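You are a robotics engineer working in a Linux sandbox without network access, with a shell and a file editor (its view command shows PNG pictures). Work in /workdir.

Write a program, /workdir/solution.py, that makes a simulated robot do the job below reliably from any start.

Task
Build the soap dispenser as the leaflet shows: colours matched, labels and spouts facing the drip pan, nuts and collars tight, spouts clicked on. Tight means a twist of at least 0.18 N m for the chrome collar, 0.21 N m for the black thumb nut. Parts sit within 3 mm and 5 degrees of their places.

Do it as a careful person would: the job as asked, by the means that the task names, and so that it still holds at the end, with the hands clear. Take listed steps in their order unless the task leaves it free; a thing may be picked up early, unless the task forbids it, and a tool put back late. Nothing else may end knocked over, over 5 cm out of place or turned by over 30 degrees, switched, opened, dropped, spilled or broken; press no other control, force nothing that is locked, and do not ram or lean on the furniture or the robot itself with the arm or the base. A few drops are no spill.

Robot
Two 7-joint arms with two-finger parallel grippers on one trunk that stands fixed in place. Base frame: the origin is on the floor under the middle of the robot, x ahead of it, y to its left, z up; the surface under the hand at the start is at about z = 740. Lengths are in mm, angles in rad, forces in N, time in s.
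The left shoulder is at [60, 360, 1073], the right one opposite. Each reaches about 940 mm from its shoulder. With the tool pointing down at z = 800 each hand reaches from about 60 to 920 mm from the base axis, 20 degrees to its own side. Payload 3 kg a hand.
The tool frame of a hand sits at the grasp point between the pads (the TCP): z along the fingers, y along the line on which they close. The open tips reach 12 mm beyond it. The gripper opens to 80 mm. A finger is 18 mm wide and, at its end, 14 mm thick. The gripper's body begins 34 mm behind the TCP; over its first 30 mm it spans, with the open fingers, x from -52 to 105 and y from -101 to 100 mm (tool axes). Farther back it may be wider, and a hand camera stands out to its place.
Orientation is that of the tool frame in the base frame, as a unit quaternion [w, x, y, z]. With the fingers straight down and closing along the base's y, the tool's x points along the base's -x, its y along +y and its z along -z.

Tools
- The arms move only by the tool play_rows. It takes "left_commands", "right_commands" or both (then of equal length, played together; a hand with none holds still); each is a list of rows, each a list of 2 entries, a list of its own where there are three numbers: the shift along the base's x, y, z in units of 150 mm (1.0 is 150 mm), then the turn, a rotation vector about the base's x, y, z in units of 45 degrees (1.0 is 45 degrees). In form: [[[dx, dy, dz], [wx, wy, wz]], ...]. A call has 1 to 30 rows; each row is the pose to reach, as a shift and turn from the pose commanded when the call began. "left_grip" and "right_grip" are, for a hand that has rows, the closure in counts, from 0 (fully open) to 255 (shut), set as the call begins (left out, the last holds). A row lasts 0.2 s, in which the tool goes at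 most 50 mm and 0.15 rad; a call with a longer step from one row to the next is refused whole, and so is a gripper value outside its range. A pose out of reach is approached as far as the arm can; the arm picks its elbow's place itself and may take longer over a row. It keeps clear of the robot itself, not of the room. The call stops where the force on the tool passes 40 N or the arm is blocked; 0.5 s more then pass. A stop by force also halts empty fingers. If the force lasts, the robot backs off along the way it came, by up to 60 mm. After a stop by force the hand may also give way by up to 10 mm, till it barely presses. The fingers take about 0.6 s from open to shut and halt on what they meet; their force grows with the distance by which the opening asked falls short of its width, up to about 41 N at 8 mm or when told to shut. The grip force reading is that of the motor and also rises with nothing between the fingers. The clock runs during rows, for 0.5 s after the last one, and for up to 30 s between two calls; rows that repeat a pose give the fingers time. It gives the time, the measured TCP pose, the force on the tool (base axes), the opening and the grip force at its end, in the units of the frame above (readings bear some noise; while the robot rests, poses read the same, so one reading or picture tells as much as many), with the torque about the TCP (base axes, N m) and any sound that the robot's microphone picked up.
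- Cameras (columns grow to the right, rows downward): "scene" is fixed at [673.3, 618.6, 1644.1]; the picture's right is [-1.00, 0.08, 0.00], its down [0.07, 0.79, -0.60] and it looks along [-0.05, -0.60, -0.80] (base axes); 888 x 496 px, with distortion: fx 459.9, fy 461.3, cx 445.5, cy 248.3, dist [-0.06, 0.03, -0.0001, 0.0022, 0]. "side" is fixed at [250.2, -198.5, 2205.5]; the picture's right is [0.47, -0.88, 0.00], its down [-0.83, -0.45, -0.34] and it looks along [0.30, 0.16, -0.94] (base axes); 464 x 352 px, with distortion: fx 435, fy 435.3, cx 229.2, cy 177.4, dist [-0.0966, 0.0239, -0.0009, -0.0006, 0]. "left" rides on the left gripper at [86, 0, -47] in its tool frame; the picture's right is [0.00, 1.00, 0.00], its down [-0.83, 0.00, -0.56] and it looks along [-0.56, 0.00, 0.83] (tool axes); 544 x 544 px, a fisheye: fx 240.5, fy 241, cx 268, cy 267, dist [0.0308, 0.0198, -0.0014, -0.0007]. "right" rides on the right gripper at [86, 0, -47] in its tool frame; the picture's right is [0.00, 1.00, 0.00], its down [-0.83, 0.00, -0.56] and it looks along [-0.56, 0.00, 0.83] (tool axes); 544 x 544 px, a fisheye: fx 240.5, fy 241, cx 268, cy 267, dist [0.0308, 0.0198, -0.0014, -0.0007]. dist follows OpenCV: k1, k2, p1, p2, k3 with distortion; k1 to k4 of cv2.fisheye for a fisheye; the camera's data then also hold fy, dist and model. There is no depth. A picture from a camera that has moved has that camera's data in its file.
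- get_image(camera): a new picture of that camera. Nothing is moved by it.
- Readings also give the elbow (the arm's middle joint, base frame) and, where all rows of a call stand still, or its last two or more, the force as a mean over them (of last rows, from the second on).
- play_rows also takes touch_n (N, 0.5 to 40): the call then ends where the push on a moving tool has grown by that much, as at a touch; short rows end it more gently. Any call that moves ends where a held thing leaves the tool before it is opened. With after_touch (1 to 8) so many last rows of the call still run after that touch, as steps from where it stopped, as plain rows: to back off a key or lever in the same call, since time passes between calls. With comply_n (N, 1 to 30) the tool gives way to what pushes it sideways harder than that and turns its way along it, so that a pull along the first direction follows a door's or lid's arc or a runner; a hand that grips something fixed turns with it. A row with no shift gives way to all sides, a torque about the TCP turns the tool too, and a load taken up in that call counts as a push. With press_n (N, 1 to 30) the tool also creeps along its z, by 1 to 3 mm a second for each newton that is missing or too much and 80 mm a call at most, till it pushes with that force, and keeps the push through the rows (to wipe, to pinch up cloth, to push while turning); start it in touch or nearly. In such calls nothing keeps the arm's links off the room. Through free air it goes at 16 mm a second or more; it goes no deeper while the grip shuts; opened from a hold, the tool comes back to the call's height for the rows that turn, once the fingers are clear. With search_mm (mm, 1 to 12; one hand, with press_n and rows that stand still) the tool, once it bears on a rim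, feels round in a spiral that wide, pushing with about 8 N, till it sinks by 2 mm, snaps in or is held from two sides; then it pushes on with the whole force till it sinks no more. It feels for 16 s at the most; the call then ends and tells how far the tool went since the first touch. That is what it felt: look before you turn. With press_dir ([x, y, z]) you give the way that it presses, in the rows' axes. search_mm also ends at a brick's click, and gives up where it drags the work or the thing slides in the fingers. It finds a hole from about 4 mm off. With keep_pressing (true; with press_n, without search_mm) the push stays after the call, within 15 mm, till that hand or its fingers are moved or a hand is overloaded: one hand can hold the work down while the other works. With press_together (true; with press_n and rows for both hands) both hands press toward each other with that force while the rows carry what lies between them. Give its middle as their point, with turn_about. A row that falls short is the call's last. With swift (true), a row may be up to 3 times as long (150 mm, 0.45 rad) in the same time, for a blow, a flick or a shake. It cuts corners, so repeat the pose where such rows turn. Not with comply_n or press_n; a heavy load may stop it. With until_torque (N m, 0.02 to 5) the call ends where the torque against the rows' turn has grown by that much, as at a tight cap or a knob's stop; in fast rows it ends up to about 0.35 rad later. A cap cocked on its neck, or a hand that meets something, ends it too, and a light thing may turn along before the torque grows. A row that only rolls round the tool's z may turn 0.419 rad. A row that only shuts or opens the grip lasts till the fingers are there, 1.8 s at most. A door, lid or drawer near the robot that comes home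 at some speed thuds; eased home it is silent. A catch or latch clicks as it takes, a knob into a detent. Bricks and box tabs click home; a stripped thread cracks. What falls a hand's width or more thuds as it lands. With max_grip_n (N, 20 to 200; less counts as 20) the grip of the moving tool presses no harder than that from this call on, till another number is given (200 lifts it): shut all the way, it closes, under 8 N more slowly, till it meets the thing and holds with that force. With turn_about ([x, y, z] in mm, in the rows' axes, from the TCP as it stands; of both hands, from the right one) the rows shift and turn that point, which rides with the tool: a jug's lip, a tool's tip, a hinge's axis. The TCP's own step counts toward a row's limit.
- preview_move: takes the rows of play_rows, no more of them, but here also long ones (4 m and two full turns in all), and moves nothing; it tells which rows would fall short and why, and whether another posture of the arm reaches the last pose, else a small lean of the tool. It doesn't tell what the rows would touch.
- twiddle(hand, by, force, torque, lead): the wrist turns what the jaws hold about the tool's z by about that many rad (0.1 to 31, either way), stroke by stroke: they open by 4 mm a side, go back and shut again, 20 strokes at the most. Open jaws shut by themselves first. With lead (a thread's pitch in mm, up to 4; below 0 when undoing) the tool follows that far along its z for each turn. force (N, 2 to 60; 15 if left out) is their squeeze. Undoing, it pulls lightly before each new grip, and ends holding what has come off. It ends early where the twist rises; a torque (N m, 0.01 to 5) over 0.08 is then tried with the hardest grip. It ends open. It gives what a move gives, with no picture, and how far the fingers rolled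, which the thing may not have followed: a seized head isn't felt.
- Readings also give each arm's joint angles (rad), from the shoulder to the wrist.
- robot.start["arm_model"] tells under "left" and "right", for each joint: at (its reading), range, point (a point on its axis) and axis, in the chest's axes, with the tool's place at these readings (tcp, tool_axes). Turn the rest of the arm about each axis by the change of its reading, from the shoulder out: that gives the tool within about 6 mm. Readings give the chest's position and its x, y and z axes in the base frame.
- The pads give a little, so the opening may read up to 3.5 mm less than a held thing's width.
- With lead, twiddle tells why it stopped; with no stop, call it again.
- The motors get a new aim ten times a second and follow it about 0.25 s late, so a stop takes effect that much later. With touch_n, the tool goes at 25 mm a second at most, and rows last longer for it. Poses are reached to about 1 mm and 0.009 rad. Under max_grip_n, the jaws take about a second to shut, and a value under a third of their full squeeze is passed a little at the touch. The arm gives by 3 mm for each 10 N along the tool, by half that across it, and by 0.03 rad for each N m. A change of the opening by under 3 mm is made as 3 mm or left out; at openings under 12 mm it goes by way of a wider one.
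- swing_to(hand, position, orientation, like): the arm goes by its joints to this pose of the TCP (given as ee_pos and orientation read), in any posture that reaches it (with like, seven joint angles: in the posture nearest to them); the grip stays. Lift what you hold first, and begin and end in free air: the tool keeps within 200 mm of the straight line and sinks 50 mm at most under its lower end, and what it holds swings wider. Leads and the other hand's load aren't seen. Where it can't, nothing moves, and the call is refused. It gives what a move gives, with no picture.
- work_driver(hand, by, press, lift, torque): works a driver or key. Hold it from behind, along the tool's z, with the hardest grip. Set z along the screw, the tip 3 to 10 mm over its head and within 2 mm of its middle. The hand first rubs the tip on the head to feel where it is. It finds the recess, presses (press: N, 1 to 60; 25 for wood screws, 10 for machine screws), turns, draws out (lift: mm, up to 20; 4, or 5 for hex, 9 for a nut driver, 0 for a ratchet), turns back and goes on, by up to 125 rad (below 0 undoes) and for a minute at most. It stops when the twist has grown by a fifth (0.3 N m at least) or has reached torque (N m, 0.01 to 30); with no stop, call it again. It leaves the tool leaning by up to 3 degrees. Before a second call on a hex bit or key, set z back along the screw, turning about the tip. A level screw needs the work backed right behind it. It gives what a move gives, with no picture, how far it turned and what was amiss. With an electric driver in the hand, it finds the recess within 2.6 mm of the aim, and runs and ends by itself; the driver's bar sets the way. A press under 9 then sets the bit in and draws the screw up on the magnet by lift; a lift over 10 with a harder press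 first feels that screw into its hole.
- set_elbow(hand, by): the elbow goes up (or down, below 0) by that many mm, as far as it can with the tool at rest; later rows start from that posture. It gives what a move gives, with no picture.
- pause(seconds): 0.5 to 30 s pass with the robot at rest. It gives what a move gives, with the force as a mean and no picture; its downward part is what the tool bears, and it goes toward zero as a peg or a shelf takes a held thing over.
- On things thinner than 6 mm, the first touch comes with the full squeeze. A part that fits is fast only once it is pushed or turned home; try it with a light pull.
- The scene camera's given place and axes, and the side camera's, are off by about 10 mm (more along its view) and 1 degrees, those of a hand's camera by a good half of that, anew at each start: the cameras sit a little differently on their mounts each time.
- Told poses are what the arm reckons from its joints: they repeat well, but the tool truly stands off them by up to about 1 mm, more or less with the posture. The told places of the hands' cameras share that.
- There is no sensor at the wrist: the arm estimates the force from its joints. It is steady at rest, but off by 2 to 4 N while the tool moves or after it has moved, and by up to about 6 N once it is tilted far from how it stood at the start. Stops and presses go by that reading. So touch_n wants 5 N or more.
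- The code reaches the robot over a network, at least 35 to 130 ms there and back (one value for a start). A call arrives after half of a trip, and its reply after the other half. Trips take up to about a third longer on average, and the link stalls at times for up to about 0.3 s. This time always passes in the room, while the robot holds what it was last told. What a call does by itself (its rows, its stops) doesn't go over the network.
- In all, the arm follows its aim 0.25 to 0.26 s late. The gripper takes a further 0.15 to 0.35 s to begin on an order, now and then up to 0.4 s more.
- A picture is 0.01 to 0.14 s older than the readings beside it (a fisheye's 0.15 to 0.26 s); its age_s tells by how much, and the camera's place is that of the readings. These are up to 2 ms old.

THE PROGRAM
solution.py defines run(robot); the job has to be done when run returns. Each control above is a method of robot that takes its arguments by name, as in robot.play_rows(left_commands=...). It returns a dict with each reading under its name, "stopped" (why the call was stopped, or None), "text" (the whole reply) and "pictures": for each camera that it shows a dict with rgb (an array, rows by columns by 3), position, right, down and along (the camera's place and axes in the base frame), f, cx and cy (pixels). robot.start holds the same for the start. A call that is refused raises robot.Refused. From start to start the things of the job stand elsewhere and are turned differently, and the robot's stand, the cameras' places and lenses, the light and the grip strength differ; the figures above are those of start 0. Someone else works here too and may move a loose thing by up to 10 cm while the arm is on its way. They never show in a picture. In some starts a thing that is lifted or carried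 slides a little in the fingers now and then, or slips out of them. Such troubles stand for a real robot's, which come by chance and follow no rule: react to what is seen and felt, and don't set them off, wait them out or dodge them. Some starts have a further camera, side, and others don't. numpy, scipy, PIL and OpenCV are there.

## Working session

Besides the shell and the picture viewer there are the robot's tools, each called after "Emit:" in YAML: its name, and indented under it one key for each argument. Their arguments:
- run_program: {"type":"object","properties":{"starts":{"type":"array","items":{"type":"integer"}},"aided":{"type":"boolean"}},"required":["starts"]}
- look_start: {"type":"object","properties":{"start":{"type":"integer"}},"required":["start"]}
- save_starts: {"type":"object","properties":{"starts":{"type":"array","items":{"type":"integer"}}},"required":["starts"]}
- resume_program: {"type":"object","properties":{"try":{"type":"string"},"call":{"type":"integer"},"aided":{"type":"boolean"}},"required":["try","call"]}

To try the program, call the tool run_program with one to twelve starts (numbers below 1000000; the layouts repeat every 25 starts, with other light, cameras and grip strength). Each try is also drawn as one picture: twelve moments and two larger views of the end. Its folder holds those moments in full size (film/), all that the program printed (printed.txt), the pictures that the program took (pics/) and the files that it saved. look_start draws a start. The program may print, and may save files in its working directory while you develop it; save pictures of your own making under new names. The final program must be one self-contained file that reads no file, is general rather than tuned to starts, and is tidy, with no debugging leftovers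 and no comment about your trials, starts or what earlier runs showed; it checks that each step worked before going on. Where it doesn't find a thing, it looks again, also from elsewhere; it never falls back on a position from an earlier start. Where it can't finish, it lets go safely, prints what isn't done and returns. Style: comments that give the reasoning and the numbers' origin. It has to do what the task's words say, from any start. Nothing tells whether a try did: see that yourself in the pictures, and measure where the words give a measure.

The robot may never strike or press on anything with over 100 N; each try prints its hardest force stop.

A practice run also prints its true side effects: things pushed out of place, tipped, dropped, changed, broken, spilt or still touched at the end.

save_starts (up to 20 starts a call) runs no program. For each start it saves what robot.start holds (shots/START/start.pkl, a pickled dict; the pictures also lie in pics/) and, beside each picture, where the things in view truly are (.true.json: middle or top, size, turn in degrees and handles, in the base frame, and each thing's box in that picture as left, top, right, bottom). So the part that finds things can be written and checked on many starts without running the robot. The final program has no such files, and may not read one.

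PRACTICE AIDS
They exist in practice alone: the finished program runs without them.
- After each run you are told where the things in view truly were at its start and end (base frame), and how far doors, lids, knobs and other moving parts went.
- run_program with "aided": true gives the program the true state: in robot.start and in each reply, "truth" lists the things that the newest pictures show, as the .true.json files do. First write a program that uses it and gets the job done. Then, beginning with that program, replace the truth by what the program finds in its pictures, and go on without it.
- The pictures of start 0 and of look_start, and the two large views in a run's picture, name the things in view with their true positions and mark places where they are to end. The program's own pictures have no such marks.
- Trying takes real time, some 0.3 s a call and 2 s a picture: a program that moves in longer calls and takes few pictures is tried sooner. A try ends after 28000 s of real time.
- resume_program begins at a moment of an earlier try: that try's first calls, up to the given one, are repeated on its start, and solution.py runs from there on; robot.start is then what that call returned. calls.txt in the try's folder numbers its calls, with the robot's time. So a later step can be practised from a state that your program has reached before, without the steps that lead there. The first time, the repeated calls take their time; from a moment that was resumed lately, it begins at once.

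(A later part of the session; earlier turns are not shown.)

```bash
cd /workdir && cat src/50_plan.py src/55_scout.py
```

```text
# --------------------------------------------------------------------------------------------
# Planning: which hand takes a part how, and where it is set down on the way if need be.
# --------------------------------------------------------------------------------------------

HOVER = 65.0                 # over a grasp by this much, the hand's camera has the part in its middle
DESCENT = 20.0               # mm a row: in the 0.25 s that a stop takes, the arm's give then adds under 50 N


def raised(T, by):
    return shift(0, 0, by) @ T


def grip(point, below, width, headings, most, spare=(16, 10), cost=0.0, rest=0, fine=90, aside=(0,), rolls=(0,)):
    """A family of grips on a part that rests in the given way.

    The pads meet at the point (in the part's frame) and reach no more than `below` under it. They
    close along y turned by a heading, and the tool leans about that line by up to `most`. The
    jaws open by `spare` more than the width. Only leans up to `fine` may fit the part into place.
    To get a part out of a corner, the pads may also stand aside (mm) or close askew (rolls).
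    """
    return types.SimpleNamespace(**locals())


ALONG_X, ALONG_Y = (90, 270), (0, 180)
ACROSS_ARM = (0, 20, 40, 140, 160, 180, 200, 220, 320, 340)
CORNER = dict(cost=2, fine=-1, aside=(0, -6, 6), rolls=(0, -12, 12))
GRIPS = {
    # The pan's wall is pinched: beside the tile slots there is no room for a finger outside it.
    "pan": [grip((-22, y, 9.5), 4.5, 2.5, ALONG_X, 42, (14,), abs(y) / 25) for y in (0, -35, 35)]
           + [grip((0, y, 9), 6, 47, ALONG_X, 42, cost=2, fine=-1) for y in (0, -35, 35)]
           + [grip((0, -93.5, 9.5), 4.5, 2.5, ALONG_Y, 42, (14,), 3, fine=-1)],
    # By its tab, with the finger tips over the rim of the pan that it goes into; or across its width.
    "grid": [grip((0, 0, 16), 4, 4, ALONG_X, 42, (12,))]
            + [grip((0, y, 5), below, 39, ALONG_X, 42, (12, 8), 2 + abs(y) / 30 + (below < 3), fine=-1)
               for y in (0, -25, 25, -50, 50, -75, 75) for below in (4, 1.5)],
    # The tips stay over the lip of the pocket behind the tile's slot.
    "tile": [grip((0, y, 25.5), 3.5, 3.5, ALONG_X, 49, (12,), abs(y) / 10) for y in (0, -10, 10)]
            + [grip((0, 0, 25), 5, 44, ALONG_Y, 42, (12, 8), 3), grip((0, 0, 23), 1.5, 44, ALONG_Y, 49, (12,), 3, 1)],
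    "flask": [grip((0, 0, 102), 9, 24, range(0, 360, 15), 63, (20, 12), 0.5, fine=42),
              grip((0, 0, 79), 8, 48, range(0, 360, 90), 49),
              *(grip((0, 0, z), 9, 48, range(0, 360, 90), 126, cost=1, fine=56) for z in (64, 35))],
    # Where it lies at the start, only fingers through two of its holes can lean far enough to reach it.
    "bar": [grip((0, y, 3), 2.7, 42, ALONG_X, 21, (14, 10), abs(y) / 18) for y in (0, -36, 36)]
           + [grip((0, -36, 2.5), below, 46, ALONG_Y, 28, (12,), 3, fine=-1) for below in (2.1, 5.5)],
    "nut": [grip((0, 0, 9), 6, 27, (0,), 49, fine=21), grip((0, 0, 9), 7, 27, ALONG_X, 42, rest=1, fine=-1),
            grip((0, 0, 9), 4.5, 27, (0,), 42, rest=2, fine=-1)],
    "pump": [grip((0, 0, 20), 7.5, 8, (0,), 42, (16,)), grip((0, 0, 24), 7, 8, ALONG_X, 49, (16,), 2, 1)],
    "collar": [grip((0, 0, 11), 6, 34, (0,), 49, fine=21)],
    # One that lies on its side is taken from the tip of its arm to its back, to turn it about that
    # arm, or by its ends, to bring it to where there is room for that.
    "spout": [grip((0, 0, 14), 7, 23.5, ACROSS_ARM, 42, fine=28)]
             + [grip((-22.9, 0, 15), 6.3, 69.3, ALONG_X, 49, (10.7,), rest=rest, fine=-1) for rest in (1, 2, 3)]
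             + [grip((0, 0, 11.5), below, 23, ALONG_Y, 21, cost=cost, rest=rest, fine=-1)
                for rest in (1, 2, 3) for below, cost in ((8, 0), (2, 1))]
             + [grip((0, 0, 18), 5, 23.5, ACROSS_ARM, 56, (9,), **CORNER),
                grip((-22.9, 0, 16), 5, 69.3, ALONG_X, 56, (10.7,), **CORNER),
                *(grip((x, 0, 17), 4, 7.6, ALONG_Y, 56, (9,), **CORNER) for x in (-30, -48))]}


class Grasps:
    """All ways to hold a kind of part: tool poses in the part's frame, and what goes with each."""

    def __init__(self, kind):
        rows, skin = [], kind.shape.solids.skin(2 if kind.radius < 45 else 3)
        for g in GRIPS[kind.name]:
            rest, shut = kind.rests[g.rest], hand_solids(g.width + 4)
            near = skin[np.linalg.norm(skin - g.point, axis=1) < 120]
            for towards, lean, aside in itertools.product(g.headings, range(-g.most, g.most + 1, 7), g.aside):
                R = turn(Y, lean) @ DOWN
                side = 1 if lean >= 0 else -1
                # From the finger's lowest corner the point lies up and, unless the finger stands
                # on that corner, inward.
                inward = -9 * side * np.cos(np.radians(2 * lean))
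                to_point = place(R, (-9 * side, 0, 12.25)) + g.below * Z + (inward + aside) * X
                if abs(lean) > 90:
                    to_point = 3 * R[:3, 2]
                at_point = inverse(rest) @ shift(place(rest, g.point)) @ turn(Z, towards)
                local = place(inverse(at_point @ shift(-to_point) @ R), near)
                if shut.only(slice(0, 4)).distance(local).min() > 0.2 and shut.only(slice(4, 8)).distance(local).min() > 2.5:
                    rows += [(at_point @ turn(X, roll) @ shift(-to_point) @ R, g.width, g.width + spare,
                              g.cost + (spare != g.spare[0]) + abs(aside) / 4 + abs(roll) / 5, abs(lean) <= g.fine)
                             for spare in g.spare for roll in g.rolls]
        self.T, self.width, self.opening, self.cost, self.fine = map(np.array, zip(*rows))
        n = kind.fold or 24
        self.spins = np.array([turn(Z, 360 * k / n) for k in range(n)])


class Planner:
    STAGE = 6.0              # a setting down costs as much as leaning the tool by 60 degrees more

    def __init__(self, world, arms):
        self.world, self.arms, self.grasps = world, arms, {}
        hand = hand_solids(0)
        parts = [hand.only([k]).skin(spacing) for k, spacing in enumerate((4.6, 7, 4.6, 7, 11.5, 11.5, 23, 11.5))]
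        self.points = np.concatenate(parts)
        self.fingers = sum(len(p) for p in parts[:4])
        # As the jaws open, a finger's inner face marks where it was and its outer face where it gets to.
        y = self.points[:, 1]
        self.side = np.concatenate([np.full(len(p), s) for p, s in zip(parts, (1, 1, -1, -1, 0, 0, 0, 0))])
        self.outer = np.clip(np.abs(y) / 14.5, 0, 1)
        self.ball = np.array([leaning(a, b) for a in range(0, 91, 18) for b in range(0, 360, 360 // (1 + a // 5))])

    def hand_points(self, arm, tools, width, opening):
        """Points on the hand, the wrist and the forearm's end for each tool pose; the fingers' come first."""
        local = np.repeat(self.points[None], len(tools), 0)
        width, opening = np.reshape(width, (-1, 1)), np.reshape(opening, (-1, 1))
        local[..., 1] += self.side * (width + self.outer * (opening - width)) / 2
        wrist = arm.posture(tools)[2][:, None]
        forearm = wrist + 120 * unit(arm.shoulder - wrist)
        return np.concatenate([local @ tools[:, :3, :3].transpose(0, 2, 1) + tools[:, None, :3, 3],
                               wrist + 72 * self.ball, forearm + 62 * self.ball], 1)

    def cost(self, arm, tools, width, opening, rise, relief):
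        """How awkward it is to bring the hand straight down to each tool pose; infinite if it can't be done."""
        cost = np.full(len(tools), np.inf)
        k = np.flatnonzero(arm.reaches(tools) & arm.reaches(raised(tools, rise)) & (tools[:, 2, 2] < -0.45))
        for k in np.array_split(k, len(k) // 200 + 1):
            points = self.hand_points(arm, tools[k], *(np.broadcast_to(w, len(tools))[k] for w in (width, opening)))
            fingers, body = points[:, :self.fingers], points[:, self.fingers:]
            clear = [(p[..., 2] - relief.at(p, margin)).min(1, initial=1e3) > over
                     for p, margin, over in ((fingers, 2, 0.1), (body, 4, 3), (fingers, 6, 0.1), (body, 12, 8))]
            length, degrees, _ = arm.posture(tools[k])
            awkward = (np.degrees(np.arccos(np.clip(-tools[k, 2, 2], -1, 1))) / 10 + 1.5 * ~clear[2] + 1.0 * ~clear[3]
                       + np.maximum(1 - length / 15, 0) + np.maximum(1.5 - degrees / 20, 0) + np.abs(arm.twist(tools[k])) / 300)
            cost[k] = np.where(clear[0] & clear[1], awkward, np.inf)
        return cost

    def ways(self, grasps, poses, rise, relief, wanted=True, letting_go=False):
        """For a part at any of the poses (pose, grasp, 4, 4): the least cost by arm and grasp, and
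        the pose that has it."""
        poses = np.broadcast_to(poses, (len(poses), len(grasps.T), 4, 4))
        opening = np.minimum(grasps.opening, grasps.width + 12) if letting_go else grasps.opening
        cost = np.full((len(self.arms), *poses.shape[:2]), np.inf)
        for a, arm in enumerate(self.arms):
            g = np.flatnonzero(np.broadcast_to(wanted, (len(self.arms), len(grasps.T)))[a])
            if len(g):
                tools = (poses[:, g] @ grasps.T[g]).reshape(-1, 4, 4)
                widths = (np.tile(w[g], len(poses)) for w in (grasps.width, opening))
                cost[a][:, g] = self.cost(arm, tools, *widths, rise, relief).reshape(len(poses), -1)
        return cost.min(1) + grasps.cost, poses[cost.argmin(1), np.arange(len(grasps.T))]

    @staticmethod
    def rise(part, T, relief):
        """How far a part has to come up from this pose to be free of what is round it."""
        skin = place(T, part.kind.skin)
        return max((relief.at(skin, 4) - skin[:, 2]).max(), 5)

    def spots(self, part, rest, relief, away):
        """Free places on the mat for a part that rests so, where both hands get at it best, each
        with a cost for being cramped. They keep off the points in `away`."""
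        mat = self.world.mat.T
        room = Relief(Solids(), cv2.distanceTransform((np.abs(relief.z - mat[2, 3]) < 0.5).astype(np.uint8), cv2.DIST_L2, 3))
        centres = place(mat, np.stack(np.meshgrid(np.arange(-145, 60, 8.0), np.arange(-370, 371, 16.0), [0.0]), -1).reshape(-1, 3))
        for point in away:
            centres = centres[np.linalg.norm((centres - point)[:, :2], axis=1) > 150]
        farther_arm = np.max([np.linalg.norm((centres - arm.shoulder)[:, :2], axis=1) for arm in self.arms], axis=0)
        rest = shift(-place(rest, part.kind.middle) * [1, 1, 0]) @ rest
        outline = place(rest, part.kind.skin[::len(part.kind.skin) // 120 + 1])
        yaws = np.arange(0, 360 if rest[2, 2] ** 2 < 0.99 else 360 / part.kind.fold if part.kind.fold else 1, 30)
        found = []
        for yaw in yaws + heading(mat[:3, 0]):
            free = room.at(centres[:, None] + place(turn(Z, yaw), outline)).min(1)
            merit = np.where(free > 5, 3 * np.minimum(free, 30) - np.maximum(farther_arm, 740), -np.inf)
            for _ in range(3 if len(yaws) > 6 else 6):
                k = merit.argmax()
                if merit[k] > -np.inf:
                    found.append((shift(centres[k]) @ turn(Z, yaw) @ rest, max(1.5 - free[k] / 14, 0)))
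                merit[np.linalg.norm(centres - centres[k], axis=1) < 70] = -np.inf
        return found

    @staticmethod
    def tipped(kind, grasps, T, degrees):
        """The part at a pose, tipped about each grasp's closing line and standing on its edge."""
        R = np.zeros((len(grasps.T), 4, 4)) + np.eye(4)
        R[:, :3, :3] = Rotation.from_rotvec(grasps.T[:, :3, 1] * np.radians(degrees)).as_matrix()
        poses = T @ shift(kind.middle) @ R @ shift(-kind.middle)
        skin = kind.skin[::len(kind.skin) // 300 + 1]
        poses[:, 2, 3] = place(T, skin)[:, 2].min() - (poses[:, 2, :3] @ skin.T).min(1)
        return poses

    def take(self, part, relief):
        """The grasps of a part's kind, and their costs and the part's pose for taking it where it is."""
        if part.kind not in self.grasps:
            self.grasps[part.kind] = Grasps(part.kind)
        grasps, rise = self.grasps[part.kind], max(self.rise(part, part.T, relief) + 20, HOVER)
        return grasps, *self.ways(grasps, (part.T @ grasps.spins)[:, None], rise, relief)

    def plan(self, part, goal, aside=False, away=()):
        """The next move that brings a part towards its goal, or None. With `aside`, it is to be
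        set down on the mat in any case."""
        kind, relief = part.kind, self.world.relief(part)
        grasps, take, start = self.take(part, relief)
        for T in part.misses:
            take += 4 * (np.abs(start @ grasps.T - T)[..., :3, :3].max((-1, -2)) < 0.3)
        if not np.isfinite(take).any():
            return None
        fit_in, to = self.ways(grasps, (goal @ grasps.spins)[:, None], self.rise(part, goal, relief) + 20, relief, grasps.fine, True)
        set_down, down_at = np.full(take.shape, np.inf), to.copy()
        direct = np.inf if aside else fit_in
        # Costs are worked out backwards from the goal: by way of one place on the mat, and failing
        # that by way of two. A part let go of on its edge, tipped by up to 24 degrees, falls onto its foot.
        upright, plain = kind.rests[:kind.stands], grasps.cost < 2
        for rests, more in ((upright, False), (upright, plain), (kind.rests[1:] if part.T[2, 2] < 0.75 else upright, False)):
            if (take + direct).min() < self.STAGE + 2 or np.isfinite(take + set_down).any():
                break
            onward = np.minimum(fit_in, set_down)
            stages = [(crowded + self.STAGE + (self.ways(grasps, (T @ grasps.spins)[:, None], HOVER, relief, np.isfinite(onward))[0]
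                                               + onward).min(), T) for rest in rests for T, crowded in self.spots(part, rest, relief, away)]
            for value, T in sorted(stages, key=lambda stage: stage[0])[:30]:
                for tip in (0, -12, 12, -24, 24) if part.T[2, :3] @ T[2, :3] < 0.75 and kind.fold or part.T[2, 2] < 0.75 <= T[2, 2] else (0,):
                    if np.isfinite(value):
                        poses = np.array([self.tipped(kind, grasps, S, tip) for S in T @ grasps.spins])
                        cost, at = self.ways(grasps, poses, HOVER, relief, np.isfinite(take) | more, True)
                        cost += value + abs(tip) / 8
                        better = cost < set_down
                        set_down[better], down_at[better] = cost[better], at[better]
        total = take + np.minimum(direct, set_down)
        a, g = np.unravel_index(total.argmin(), total.shape)
        if not np.isfinite(total[a, g]):
            return None
        final = not aside and fit_in[a, g] <= set_down[a, g]
        return types.SimpleNamespace(arm=self.arms[a], start=start[a, g], grasp=grasps.T[g], width=grasps.width[g],
                                     opening=grasps.opening[g], to=(to if final else down_at)[a, g], final=final, cost=total[a, g])

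    def route(self, arm, B, load=None, lowest=0.0):
        """Rows to a tool pose: straight up, across at the lowest height that clears everything by
        15 mm, and straight down. The load is points in the tool's frame."""
        A, relief = arm.pose, self.world.relief()
        tops = [raised(T, max(lowest - T[2, 3], 0)) for T in (A, B)]
        for _ in range(6):
            tops = [arm.drawn_in(T) for T in tops]
            across = arm.sweep(*tops)
            fine = np.array([tops[0]] + [T for a, b in zip([tops[0]] + across, across) for T in between(a, b, 14, 4)])
            points = self.hand_points(arm, fine, arm.gap, 80)
            if load is not None:
                points = np.concatenate([points, load @ fine[:, :3, :3].transpose(0, 2, 1) + fine[:, None, :3, 3]], 1)
            lack = (relief.at(points, 12) + 15 - points[..., 2]).max(1)
            if lack.max() < 1:
                break
            level = (fine[:, 2, 3] + lack)[lack > 0].max()
            tops = [raised(T, max(level - T[2, 3], 0)) for T in tops]
        # A row is repeated at each corner, or the arm would cut it.
        up = between(A, tops[0]) + tops[:1] if apart(A, tops[0])[0] > 2 else []
        down = tops[1:] + between(tops[1], B, DESCENT) if apart(B, tops[1])[0] > 0.01 else []
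        return up + across + down


# --------------------------------------------------------------------------------------------
# Getting about, and looking for things.
# --------------------------------------------------------------------------------------------

HIGH = TABLE + 160           # an empty hand travels with its tips over a flask, wherever that is put
CLOSE_UP = (9, 7, 5, 4, 3, 2, 1.5)         # reaches for fit(), in pixels, when the camera is near


class Trouble(Exception):
    """A step did not go as it should. The message tells what was seen or felt."""


class Scout:
    """Moves the hands through free air, and keeps the world up to date with their cameras."""

    # For the left hand, from the mat's middle: x, y, height, yaw, lean and its heading. The right
    # hand does the same mirrored. Together they see each spot of the table from several sides.
    SURVEY = ((-75, 130, 212, 0, 0, 0), (-35, 70, 202, -10, 22, 0), (-65, 400, 222, 20, 0, 0),
              (-15, 330, 222, 70, 12, 90), (5, 330, 227, -90, 0, 0), (-75, 130, 187, -90, 25, -90),
              (-65, 220, 197, -140, 22, 90), (15, 190, 237, -180, 0, 0))

    def __init__(self, robot):
        self.robot, self.readings, self.world = robot, dict(robot.start), World()
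        self.arms = [Arm(robot, self.readings, name, robot.start["arm_model"][name]) for name in ("left", "right")]
        self.planner = Planner(self.world, self.arms)
        self.surveys = 0

    def travel(self, arm, T, gap=None, rest=0):
        if self.world.mat.T is None:
            rows = arm.sweep(arm.pose, T)
        elif arm.part:
            # A load is carried low, unless something whose place isn't known may be in its way.
            load = place(arm.hold, arm.part.kind.skin[::len(arm.part.kind.skin) // 200 + 1])
            hanging = -(load @ T[2, :3]).min()
            rows = self.planner.route(arm, T, load, HIGH - 30 + hanging if self.missing() else 0)
        else:
            rows = self.planner.route(arm, T, lowest=HIGH)
        stopped = arm.play(rows + [T] * rest, gap)
        if arm.part and not arm.holding:
            raise Trouble("it slipped out of the fingers")
        if apart(arm.pose, T)[0] > 5:
            raise Trouble(f"the {arm.name} hand did not get there ({stopped})")

    def park(self, arm):
        """Beside the robot, out of the other arm's way and clear of the table."""
        T = tool_at((470, arm.side * 430, 1020))
        if max(apart(arm.pose, T)) > 5:
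            self.travel(arm, T)

    def look(self, arm, T=None, gap=None):
        """A picture from where the hand is, or from a pose. A picture is up to 0.26 s old, so the
        hand rests for two rows first."""
        if T is not None:
            self.park(self.arms[arm is self.arms[0]])
            self.travel(arm, T, gap, rest=2)
        arm.view = View(self.robot.get_image(camera=arm.name)["pictures"][arm.name], arm.camera, arm.told, arm.gap)
        return arm.view

    def survey(self):
        """Pictures of the whole table; each time from somewhat other places."""
        views, (dx, dy, spin) = [], ((0, 0, 0), (-40, -60, 25), (25, 50, -25))[self.surveys % 3]
        self.surveys += 1
        for arm in self.arms:
            for x, y, z, yaw, lean, towards in self.SURVEY:
                T = tool_at(place(self.world.mat.T, (x + dx, arm.side * (y + dy), z)), arm.side * (yaw + spin), leaning(lean, arm.side * towards))
                T = arm.drawn_in(T, 12)
                if arm.reaches(T) and not arm.part:
                    views.append(self.look(arm, T, 80))
        return views

    def missing(self):
        return [part for part in self.world.parts
                if part.T is None and part not in (self.world.leaflet, *(arm.part for arm in self.arms))]

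    def search_table(self, views):
        x, y, _ = self.world.mat.T[:3, 3]
        self.world.search(self.missing(), views, (x - 203, y - 570), (x + 262, y + 570))
        self.find_labels(views)

    def find_labels(self, views):
        for flask in self.world.flasks:
            if flask.T is not None and flask.faces is not None:
                self.world.find_label(flask, views)

    def begin(self):
        """Find the mat, learn from it how the cameras sit, and find the kit."""
        world, views = self.world, []
        for arm in self.arms:
            self.park(arm)
        for x, y, z in ((470, 430, 1020), (560, 250, 1080), (560, 560, 1080)):
            views += [self.look(arm, tool_at((x, arm.side * y, z))) for arm in self.arms]
            if world.find_mat(views) > 0.25:
                break
            world.mat.T = None
        else:
            raise Trouble("the mat is not to be seen")
        views, mat, base, bar = self.survey(), world.mat, world.base, world.bar
        calibrate(views, [mat], lambda thing: Solids(), (30, 20, 12, 8, 5, 4), "teal")
        calibrate(views, [mat], lambda thing: Solids(), (5, 4, 3, 3, 2))
        # The kit comes with the base in the mat's middle and with the bar, the tiles and the pumps
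        # in their holders. That is tried first; what isn't seen there is searched for like the rest.
        base.T, bar.T = mat.T @ shift(35, 0, 12), mat.T @ shift(123, 0, 12)
        others = lambda thing: world.solids(thing)
        calibrate(views, [mat, base, bar], others, (5, 4, 4, 3, 3, 2.5, 2, 2))
        for arm in self.arms:
            centre_on_pads(arm.camera, views)
        calibrate(views, [mat, base, bar], others, (4, 3, 2.5, 2, 2), mounts=False)
        world.find_leaflet(views)
        holders = [(tile, mat.T @ shift(-120, y, 0)) for tile in world.tiles for y in (205, 275, 345)]
        holders += [(pump, mat.T @ shift(110, y, 94)) for pump, y in zip(world.pumps, (-230, -285, -340))]
        for part, T in [(base, base.T), (bar, bar.T)] + holders:
            if part.T is None or part in (base, bar):
                evidence, T = world.refine(part, T, world.best_views(part, T, views), FLAT)
                part.T = T if evidence > part.kind.seen else None
        self.search_table(views)

    def look_round(self, points, count, heights, normals=None, without=None):
        """Pictures of the points from different sides, with the TCP at any of the heights."""
        world, centre, choices = self.world, points.mean(0), []
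        others, relief = world.solids(without), world.relief()
        for arm in self.arms:
            tools = np.array([arm.drawn_in(tool_at((*centre[:2], z), yaw) @ shift(back, 0, 0), 10)
                              for yaw in range(0, 360, 30) for z in heights for back in (0, 45)])
            room = np.isfinite(self.planner.cost(arm, raised(tools, -15), 70, 90, 15, relief))
            for T in tools[room & (arm.part is None)]:
                view = arm.view.moved(T)
                sight = view.eye - points
                square_on = 1 if normals is None else np.maximum((unit(sight) * normals).sum(1) - 0.25, 0)
                worth = (view.sees(points) & ~others.hide(points, view.eye, 2)) * square_on / (sight ** 2).sum(1)
                choices.append([worth, unit(view.eye - centre), arm, T])
        chosen, need = [], np.ones(len(points))
        while choices and len(chosen) < count:
            # What has been seen matters less from then on, and a change of arms takes time.
            best = max(choices, key=lambda c: c[0] @ need * (1 if any(c[2] is d[2] for d in chosen) else 0.7))
            chosen.append(best)
            need[best[0] > 0] *= 0.5
            choices = [c for c in choices if angle_between(c[1], best[1]) > 28 and c[0].any()]
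        return [self.look(arm, T, 80) for _, _, arm, T in sorted(chosen, key=lambda c: (c[2] is not chosen[0][2], c[2].twist(c[3])))]

    def review(self, point):
        """Look at all that is within reach of a drop or of someone's 10 cm from a point. What is
        no longer where it was is searched for there, with all else that is missing."""
        world = self.world
        spots = np.array([(point[0] + x, point[1] + y, 0) for x in range(-120, 121, 40) for y in range(-120, 121, 40)], float)
        spots[:, 2] = world.relief().at(spots) + 8
        views = self.look_round(spots[spots[:, 2] > TABLE], 5, (HIGH, HIGH + 45))
        self.confirm([part for part in world.known() if np.linalg.norm((part.middle - point)[:2]) < 120 + part.kind.radius], views)
        world.search([part for part in self.missing() if part.last is not None], views, point[:2] - 200, point[:2] + 200)
        self.find_labels(views)

    def confirm(self, parts, views):
        """Fit parts anew. Those count as lost whose place is well in view and bears no sign of them."""
        world = self.world
        for part in parts:
            near = world.best_views(part, part.T, views)
            if near and part not in (world.base, world.leaflet):
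                evidence, T = world.refine(part, part.T, near, SNUG if part.placed else FLAT)
                if evidence > part.kind.seen:
                    part.T = T
                elif evidence < (0.4 if part.placed else 0.8) * part.kind.seen and world.witness(part, T, near)[1] > 30:
                    part.lose()

    def measure_hosts(self, part):
        """Measure from several sides where the base stands, and the part on it that this one goes on."""
        world, base = self.world, self.world.base
        points = place(base.T, base.shape.edges[::10, :3])
        views = self.look_round(np.vstack([points, place(part.seat, part.shape.edges[::10, :3])]), 4, (HIGH, HIGH + 45), without=base)
        evidence, T = world.refine(base, base.T, views, FLAT, CLOSE_UP)
        if evidence < base.kind.seen:
            # What stands on the base is left out of the search for it, and then moved with it.
            before = {other: other.T for other in world.known() if other.placed}
            for other in before:
                other.T = None
            world.search([base], self.survey(), points.mean(0)[:2] - 280, points.mean(0)[:2] + 280)
            T = base.T
            for other in before:
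                other.T = before[other]
            if T is None:
                raise Trouble("the base is nowhere to be seen")
        world.move(base, T)
        if part.host is not base:
            world.move(part.host, world.refine(part.host, part.host.T, views, SNUG)[1])

    def find(self, part):
        """Look for a lost part: first round the place where it was, then twice over the whole table."""
        if part.T is None and part.last is not None:
            self.review(place(part.last, part.kind.middle))
        for _ in range(2):
            if part.T is None:
                self.search_table(self.survey())
        if part.T is None:
            raise Trouble("it is nowhere to be seen")

    def inspect(self, part):
        """How a part leans or lies is only told well enough from close by."""
        middle = part.middle
        top = place(part.T, part.kind.skin)[:, 2].max()
        views = self.look_round(place(part.T, part.shape.edges[::len(part.shape.edges) // 20 + 1, :3]), 3,
                                top + np.array([45, 80, 120, 160]), without=part)
        part.lose()
        self.world.search([part], views, middle[:2] - 45 - part.kind.radius, middle[:2] + 45 + part.kind.radius)
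        if part.T is None:
            raise Trouble("it is not where it was")
        part.inspected = True
        self.find_labels(views)

    def look_for_label(self, flask):
        """Look at the faces that have not been seen well."""
        faces = [flask.T @ turn(Z, 90 * k) for k in np.flatnonzero(flask.faces[:, 1] < 0.15)] or [flask.T]
        points, normals = np.concatenate([place(T, LABEL[::4]) for T in faces]), np.repeat([-T[:3, 0] for T in faces], len(LABEL[::4]), 0)
        self.find_labels(self.look_round(points, min(len(faces), 2), (HIGH - 60, HIGH - 15, HIGH + 30), normals, flask))
```

```bash
cd /workdir && cat src/60_job.py
```

```text
# --------------------------------------------------------------------------------------------
# The job.
# --------------------------------------------------------------------------------------------

TOUCH = 6.0                  # N: over the 4 N by which the force reading errs in a move

# How far over its place a part can first catch on a rim, in mm.
ENTRY = {"pan": 5, "grid": 10.5, "tile": 10, "flask": 21, "bar": 21, "nut": 5, "pump": 26, "collar": 9, "spout": 11}


class Job(Scout):
    def steps(self):
        """Give each part its place. Returns the parts in the leaflet's order."""
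        w = self.world
        by_side = lambda parts: sorted(parts, key=lambda part: 0 if part.T is None else -part.T[1, 3])
        steps = [(w.pan, w.base, (-70, 0, 0)), (w.grid, w.pan, (0, 0, 3.8)),
                 *((tile, w.base, (-35, tile.y, 0)) for tile in w.tiles),
                 *((flask, w.base, (0, flask.y, 0)) for flask in w.flasks), (w.bar, w.base, (0, 0, 90.5)),
                 *((nut, w.base, (0, y, 95.5)) for nut, y in zip(by_side(w.nuts), (POSTS, -POSTS))),
                 *((part, flask, (0, 0, z)) for parts, z in ((by_side(w.pumps), 111), (by_side(w.collars), 99), (w.spouts, 131))
                   for part, flask in zip(parts, w.flasks))]
        for part, host, offset in steps:
            part.host, part.on_host = host, shift(offset)
        return [part for part, _, _ in steps]

    def build(self):
        world = self.world
        self.begin()
        self.find(world.base)
        world.base.placed = True
        order = self.steps()
        # The step that is due is always the first one not done, so what gets knocked out is put back.
        for _ in range(len(order) + 6):
            to_come = [part for part in order if not part.done]
            if to_come:
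                self.bring(to_come[0], to_come)
            else:
                points = np.concatenate([place(part.T, part.shape.edges[::len(part.shape.edges) // 4, :3]) for part in order])
                self.confirm(order, self.look_round(points, 4, (HIGH + 45, HIGH + 90)))
                if all(part.done for part in order):
                    return

    # ---- Which move comes next

    def can_take(self, part):
        return np.isfinite(self.planner.take(part, self.world.relief(part))[1]).any()

    def make_room(self, to_come):
        """Set aside now what the hand could no longer get at when its turn comes."""
        known = [part for part in to_come if part.T is not None]
        for k, part in enumerate(known):
            now = [other.T for other in known[:k]]
            for other in known[:k]:
                other.T = other.seat
            shut_in = k > 0 and part.T is not None and not self.can_take(part)
            for other, T in zip(known, now):
                other.T = T
            if shut_in and self.can_take(part):
                self.bring(part, away=part.middle)

    def next_move(self, part, aside, away):
        """A move for the part; if there is none, the loose part that is in the way is set aside first."""
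        move = self.planner.plan(part, part.seat, aside, away)
        if move:
            return move
        loose = [other for other in self.world.known(part, self.world.leaflet) if not other.placed]
        for other in sorted(loose, key=lambda other: other.solids.distance(part.middle[None])[0])[:5]:
            T, other.T = other.T, None
            frees = self.planner.plan(part, part.seat, aside, away)
            other.T = T
            if frees and self.planner.plan(other, other.seat, True, [part.middle]):
                self.bring(other, away=part.middle)
                return None
        raise Trouble("no hand can get at it")

    def bring(self, part, to_come=(), away=None):
        """Put a part in its place and make it fast, in as many moves as that takes. Given a point
        to keep away from, only set it aside."""
        aside, troubles = away is not None, 0
        for _ in range(18):
            try:
                self.find(part)
                if not part.upright and not part.inspected:
                    self.inspect(part)
                if part.faces is not None and not aside:
                    self.look_for_label(part)
                part.placed = part.placed or part.sits
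                part.tight = part.tight and part.placed
                if part.done:
                    return
                if part.placed:
                    self.tighten(part)
                    continue
                if part.kind.name in ("flask", "pump"):          # these are what gets in the hand's way
                    self.make_room(to_come)
                # What leans is set on its foot first, and so is a flask whose label is still hidden.
                by_the_mat = aside or part.faces is not None or (part.kind.stands and not part.upright)
                move = self.next_move(part, by_the_mat, [away] if aside else [])
                if move and self.approach(part, move):
                    self.pick(part, move)
                    if move.final:
                        self.fit_in(part, move)
                    else:
                        self.set_down(move.arm, move.to)
                        if aside:
                            return
            except (Trouble, self.robot.Refused) as trouble:
                print(f"{part.name}: {trouble}")
                self.let_go()
                troubles += 1
                if troubles == 6:
                    break
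        raise Trouble(f"the {part.name} could not be put in its place")

    # ---- Taking

    def lower(self, arm, T, enough, gap=None):
        """Go straight down towards a pose until a touch. Returns how far over it the hand ends. The
        force reading can err by as much as a touch, so one that comes too early is tried again."""
        for _ in range(5):
            before = arm.pose[2, 3]
            stopped = arm.play(between(arm.pose, T, 5), gap, touch_n=TOUCH)
            short = arm.pose[2, 3] - T[2, 3]
            if arm.part and not arm.holding:
                raise Trouble("it slipped out of the fingers")
            if not stopped and short > 1.5:                      # it bears on something: ease off
                arm.play([raised(arm.pose, short - 0.5)])
            if not stopped or short <= enough or before - arm.pose[2, 3] < 0.8:
                break
        return short

    def approach(self, part, move):
        """Go over the part and look again. Returns whether the planned move still holds."""
        view = self.look(move.arm, raised(move.start @ move.grasp, HOVER), move.opening)
        evidence, T = self.world.refine(part, part.T, [view], FLAT, CLOSE_UP)
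        if evidence < part.kind.seen:
            if part.inspected:             # it was seen a moment ago; from here the fingers may hide it
                return True
            self.review(part.middle)
            part.inspected = part.T is not None and part.upright
            return False
        moved = np.linalg.norm(place(T, part.kind.skin) - place(part.T, part.kind.skin), axis=1).max()
        if part.kind.fold == 0 and part.upright:                 # a round part keeps the turn it was given
            T = shift(T[:3, 3] - part.T[:3, 3]) @ part.T
        move.start, part.T = T @ inverse(part.T) @ move.start, T
        return moved < 3.5

    def pick(self, part, move):
        arm, tool = move.arm, move.start @ move.grasp
        arm.width, rise = move.width, self.planner.rise(part, part.T, self.world.relief(part)) + 10
        arm.line(raised(tool, HOVER - 8))
        blocked = self.lower(arm, tool, 1.5) > 2.5
        if not blocked:
            arm.grip(0)
        if blocked or not arm.holding:
            gap = arm.gap
            arm.grip(move.opening)
            arm.line(raised(arm.pose, HOVER), DESCENT)
            part.misses.append(tool)
            part.inspected = False
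            self.review(part.middle)
            raise Trouble("the hand met something on its way down" if blocked else f"the jaws shut to {gap} mm, not {move.width}")
        # The pads centre the part and square it up; along them it stays as it was seen.
        x, _, z, _, tip, _ = unscrew(inverse(arm.pose) @ tool)
        arm.part, arm.hold, arm.origin = part, screw(np.array([x, 0, z, 0, tip, 0])) @ inverse(move.grasp), move.start
        part.last, part.T, part.placed, part.inspected = part.T, None, False, False
        arm.line(raised(arm.pose, rise), DESCENT)
        if not arm.holding:
            raise Trouble("it slipped out of the fingers")

    # ---- Putting

    def check_hold(self, arm, view):
        """A part may have slid down or tipped between the pads."""
        part, T = arm.part, arm.pose @ arm.hold
        closing = arm.pose[:3, 1]
        axes = np.transpose([unit(np.cross(closing, Z)), closing, unit(np.cross(np.cross(closing, Z), closing))])
        evidence, seen = self.world.refine(part, T, [view], (0.7, 0.3, 4, 0.3, 5, 0.5), CLOSE_UP, axes)
        moved = np.linalg.norm(place(seen, part.kind.skin) - place(T, part.kind.skin), axis=1).max()
        if moved > 1.5 and evidence > max(self.world.evidence(part, T, [view]) + 0.1, part.kind.seen):
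            arm.hold = inverse(arm.pose) @ seen

    def check_host(self, part, view, held=None):
        """Whether the place for a part is still where it was. One picture doesn't tell the base's
        place better than the survey did; but a flask or the pan has play, and is fitted anew."""
        world, before = self.world, part.T
        part.T = before if held is None else held               # what is held hides what is behind it
        if part.host is world.base:
            evidence = world.evidence(world.base, world.base.T, [view])
        else:
            evidence, T = world.refine(part.host, part.host.T, [view], (1, 1, 0.1, 0.1, 0.1, 1))
            world.move(part.host, T if evidence > part.host.kind.seen else part.host.T)
        part.T = before
        return evidence > 0.15

    def release(self, arm):
        """Open and rise straight. The part is taken to be where the hand held it."""
        part, T = arm.part, arm.pose @ arm.hold
        arm.grip(min(max(arm.width + 12, 13), 80))
        arm.part, part.T, part.misses = None, T, []
        arm.line(arm.drawn_in(raised(arm.pose, HOVER)), DESCENT, rest=2)

    def set_down(self, arm, T):
        part = arm.part
        rise = self.planner.rise(part, T, self.world.relief()) + 20
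        self.check_hold(arm, self.look(arm, raised(T @ inverse(arm.hold), rise)))
        tool = T @ inverse(arm.hold)
        arm.line(raised(tool, rise - 3))
        if T[2, 2] > 0.99 and not part.kind.stands:              # back into its holder
            self.insert(arm, tool, ENTRY[part.kind.name])
        else:
            self.lower(arm, raised(tool, -7), 10)
        short = arm.pose[2, 3] - tool[2, 3]
        self.release(arm)
        if abs(short) > 4 or not part.upright:
            # Let go of on its edge or on something else, it falls onto its nearest side.
            rest = part.kind.nearest_rest(part.T)
            part.T = about(part.middle, swing((part.T @ inverse(rest))[:3, 2], Z)) @ part.T
        part.T = raised(part.T, place(T, part.kind.skin)[:, 2].min() - place(part.T, part.kind.skin)[:, 2].min())

    def insert(self, arm, tool, entry):
        """Lower a part into its place. Where it catches on the rim, tap round the spot. It is in
        once it is well under the rim: it may have slid down a few mm in the fingers."""
        self.lower(arm, raised(tool, entry + 3), 1)
        enough = 7 + min(entry / 2, 5)
        taps = [(0, 0)] + [(radius, 60 * k + 30 * ring) for ring, radius in enumerate((1.1, 2.2)) for k in range(6)]
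        for radius, towards in taps:
            aim = shift(radius * leaning(90, towards)) @ tool
            if radius:
                arm.play([raised(arm.pose, 3), raised(aim, arm.pose[2, 3] + 3 - aim[2, 3])])
            if self.lower(arm, raised(aim, -7), 9) < enough:
                return True
        return False

    def snap(self, arm, tool):
        """Push a spout home. It takes about 12 N, by which the arm gives some 7 mm."""
        self.lower(arm, raised(tool, ENTRY["spout"] + 3), 1)
        for depth in (8, 12):
            arm.play(between(arm.pose, raised(tool, -depth), 3) + [raised(tool, -depth), raised(tool, -depth / 2), tool], touch_n=24)
            if "snap" in self.readings["heard"]:
                return True
            if arm.pose[2, 3] > tool[2, 3] + 6:
                break
        return False

    def fit_in(self, part, move):
        arm, spin = move.arm, inverse(part.seat) @ move.to
        rise = self.planner.rise(part, part.seat, self.world.relief()) + 18
        for attempt in range(3):
            if attempt:
                self.measure_hosts(part)
                if apart(part.seat @ spin, move.to)[0] > 8:
                    raise Trouble("the base has moved")
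            view = self.look(arm, raised(part.seat @ spin @ inverse(arm.hold), rise))
            self.check_hold(arm, view)
            if self.check_host(part, view, arm.pose @ arm.hold) or attempt:
                tool = part.seat @ spin @ inverse(arm.hold)
                arm.line(raised(tool, rise - 4))
                if self.snap(arm, tool) if part in self.world.spouts else self.insert(arm, tool, ENTRY[part.kind.name]):
                    self.release(arm)
                    return self.verify(part, self.look(arm))
                arm.line(raised(tool, rise), DESCENT)
        raise Trouble("it does not go in")

    def verify(self, part, view):
        """See that a part sits in its place: from over it and, where that leaves a doubt, from all round."""
        evidence, part.T = self.world.refine(part, part.seat, [view], SNUG)
        if evidence < 1.3 * part.kind.seen:
            self.inspect(part)
            if part.faces is not None:
                self.look_for_label(part)
            if not part.sits:
                raise Trouble("it does not sit in its place")
        part.placed = True

    def let_go(self):
        """After trouble: put back what is still held, and note what is not."""
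        for arm in self.arms:
            part = arm.part
            if part and arm.holding:
                try:
                    self.set_down(arm, arm.origin)
                except (Trouble, self.robot.Refused) as trouble:
                    print(f"{part.name}: {trouble}")
            if arm.part:
                self.release(arm)
                part.lose()

    # ---- Screwing

    def stroke(self, arm, thread, most, test):
        """Shut on a threaded part, turn it by up to so much, and let go. Returns how far the hand
        turned, and the twist (N m) that the part held against it in the end."""
        start = arm.twist(arm.pose)
        arm.grip(0)
        arm.width = thread.width
        if not arm.holding:
            raise Trouble(f"the jaws shut to {arm.gap} mm, not {thread.width}")
        if not test:
            arm.roll(most, 20, thread.pitch, until_torque=0.35)
        arm.roll(12, 3, thread.pitch, until_torque=0.6)
        turned, torque, joint = start - arm.twist(arm.pose), arm.read("ft_torque")[2], arm.read("joint angles")[6]
        arm.grip(thread.width + 10)
        # The torque reading is rough. The wrist gives by 0.03 rad for each N m, and how far it
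        # springs back as the jaws open tells the twist better.
        return turned, 0.25 * (torque - arm.read("ft_torque")[2]) + 0.75 * arm.side * (joint - arm.read("joint angles")[6]) / 0.03

    def tighten(self, part):
        """Turn a nut or a collar, stroke by stroke, until it holds against the fingers."""
        thread = THREADS[part.kind.name]
        aim = tool_at(place(part.seat, (0, 0, thread.height - thread.sink)))
        arm = max(self.arms, key=lambda arm: arm.posture(aim)[0])
        first = arm.side * np.degrees(arm.last_joint.mean()) + 125
        tool = aim @ turn(Z, arm.twist(aim) - first)
        over = arm.drawn_in(raised(tool, HOVER - 15))
        self.look(arm, over, thread.width + 12)
        if self.lower(arm, tool, 1.5) > 2.5:
            arm.line(over, DESCENT)
            part.lose()
            raise Trouble("the hand cannot get down to it")
        turned, held = 0.0, 0
        while turned < 360 * (thread.sink / thread.pitch + 2.5) and held < 2:
            at = first - arm.twist(arm.pose)
            if at > 200:
                arm.roll(-at, 23, thread.pitch)
                at = 0
                if apart(arm.pose, tool)[0] > 0.8:
                    arm.play([tool])
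            angle, twist = self.stroke(arm, thread, 235 - at, held)
            turned, held = turned + angle, held + 1 if twist > 0.8 * thread.twist else 0
        arm.line(arm.drawn_in(raised(arm.pose, HOVER - 15)), DESCENT, rest=2)
        part.tight = held == 2
        self.verify(part, self.look(arm))
        if not part.tight:
            raise Trouble("it does not get tight")


def run(robot):
    cv2.setNumThreads(1)
    job = Job(robot)
    try:
        job.build()
    except (Trouble, robot.Refused) as trouble:
        print(f"Stopped: {trouble}.")
        job.let_go()
    for arm in job.arms:
        job.park(arm)
    undone = [part.name for part in job.world.parts if not part.done and part is not job.world.leaflet]
    print("Not done: " + ", ".join(undone) + "." if undone else "The dispenser is built.")
```

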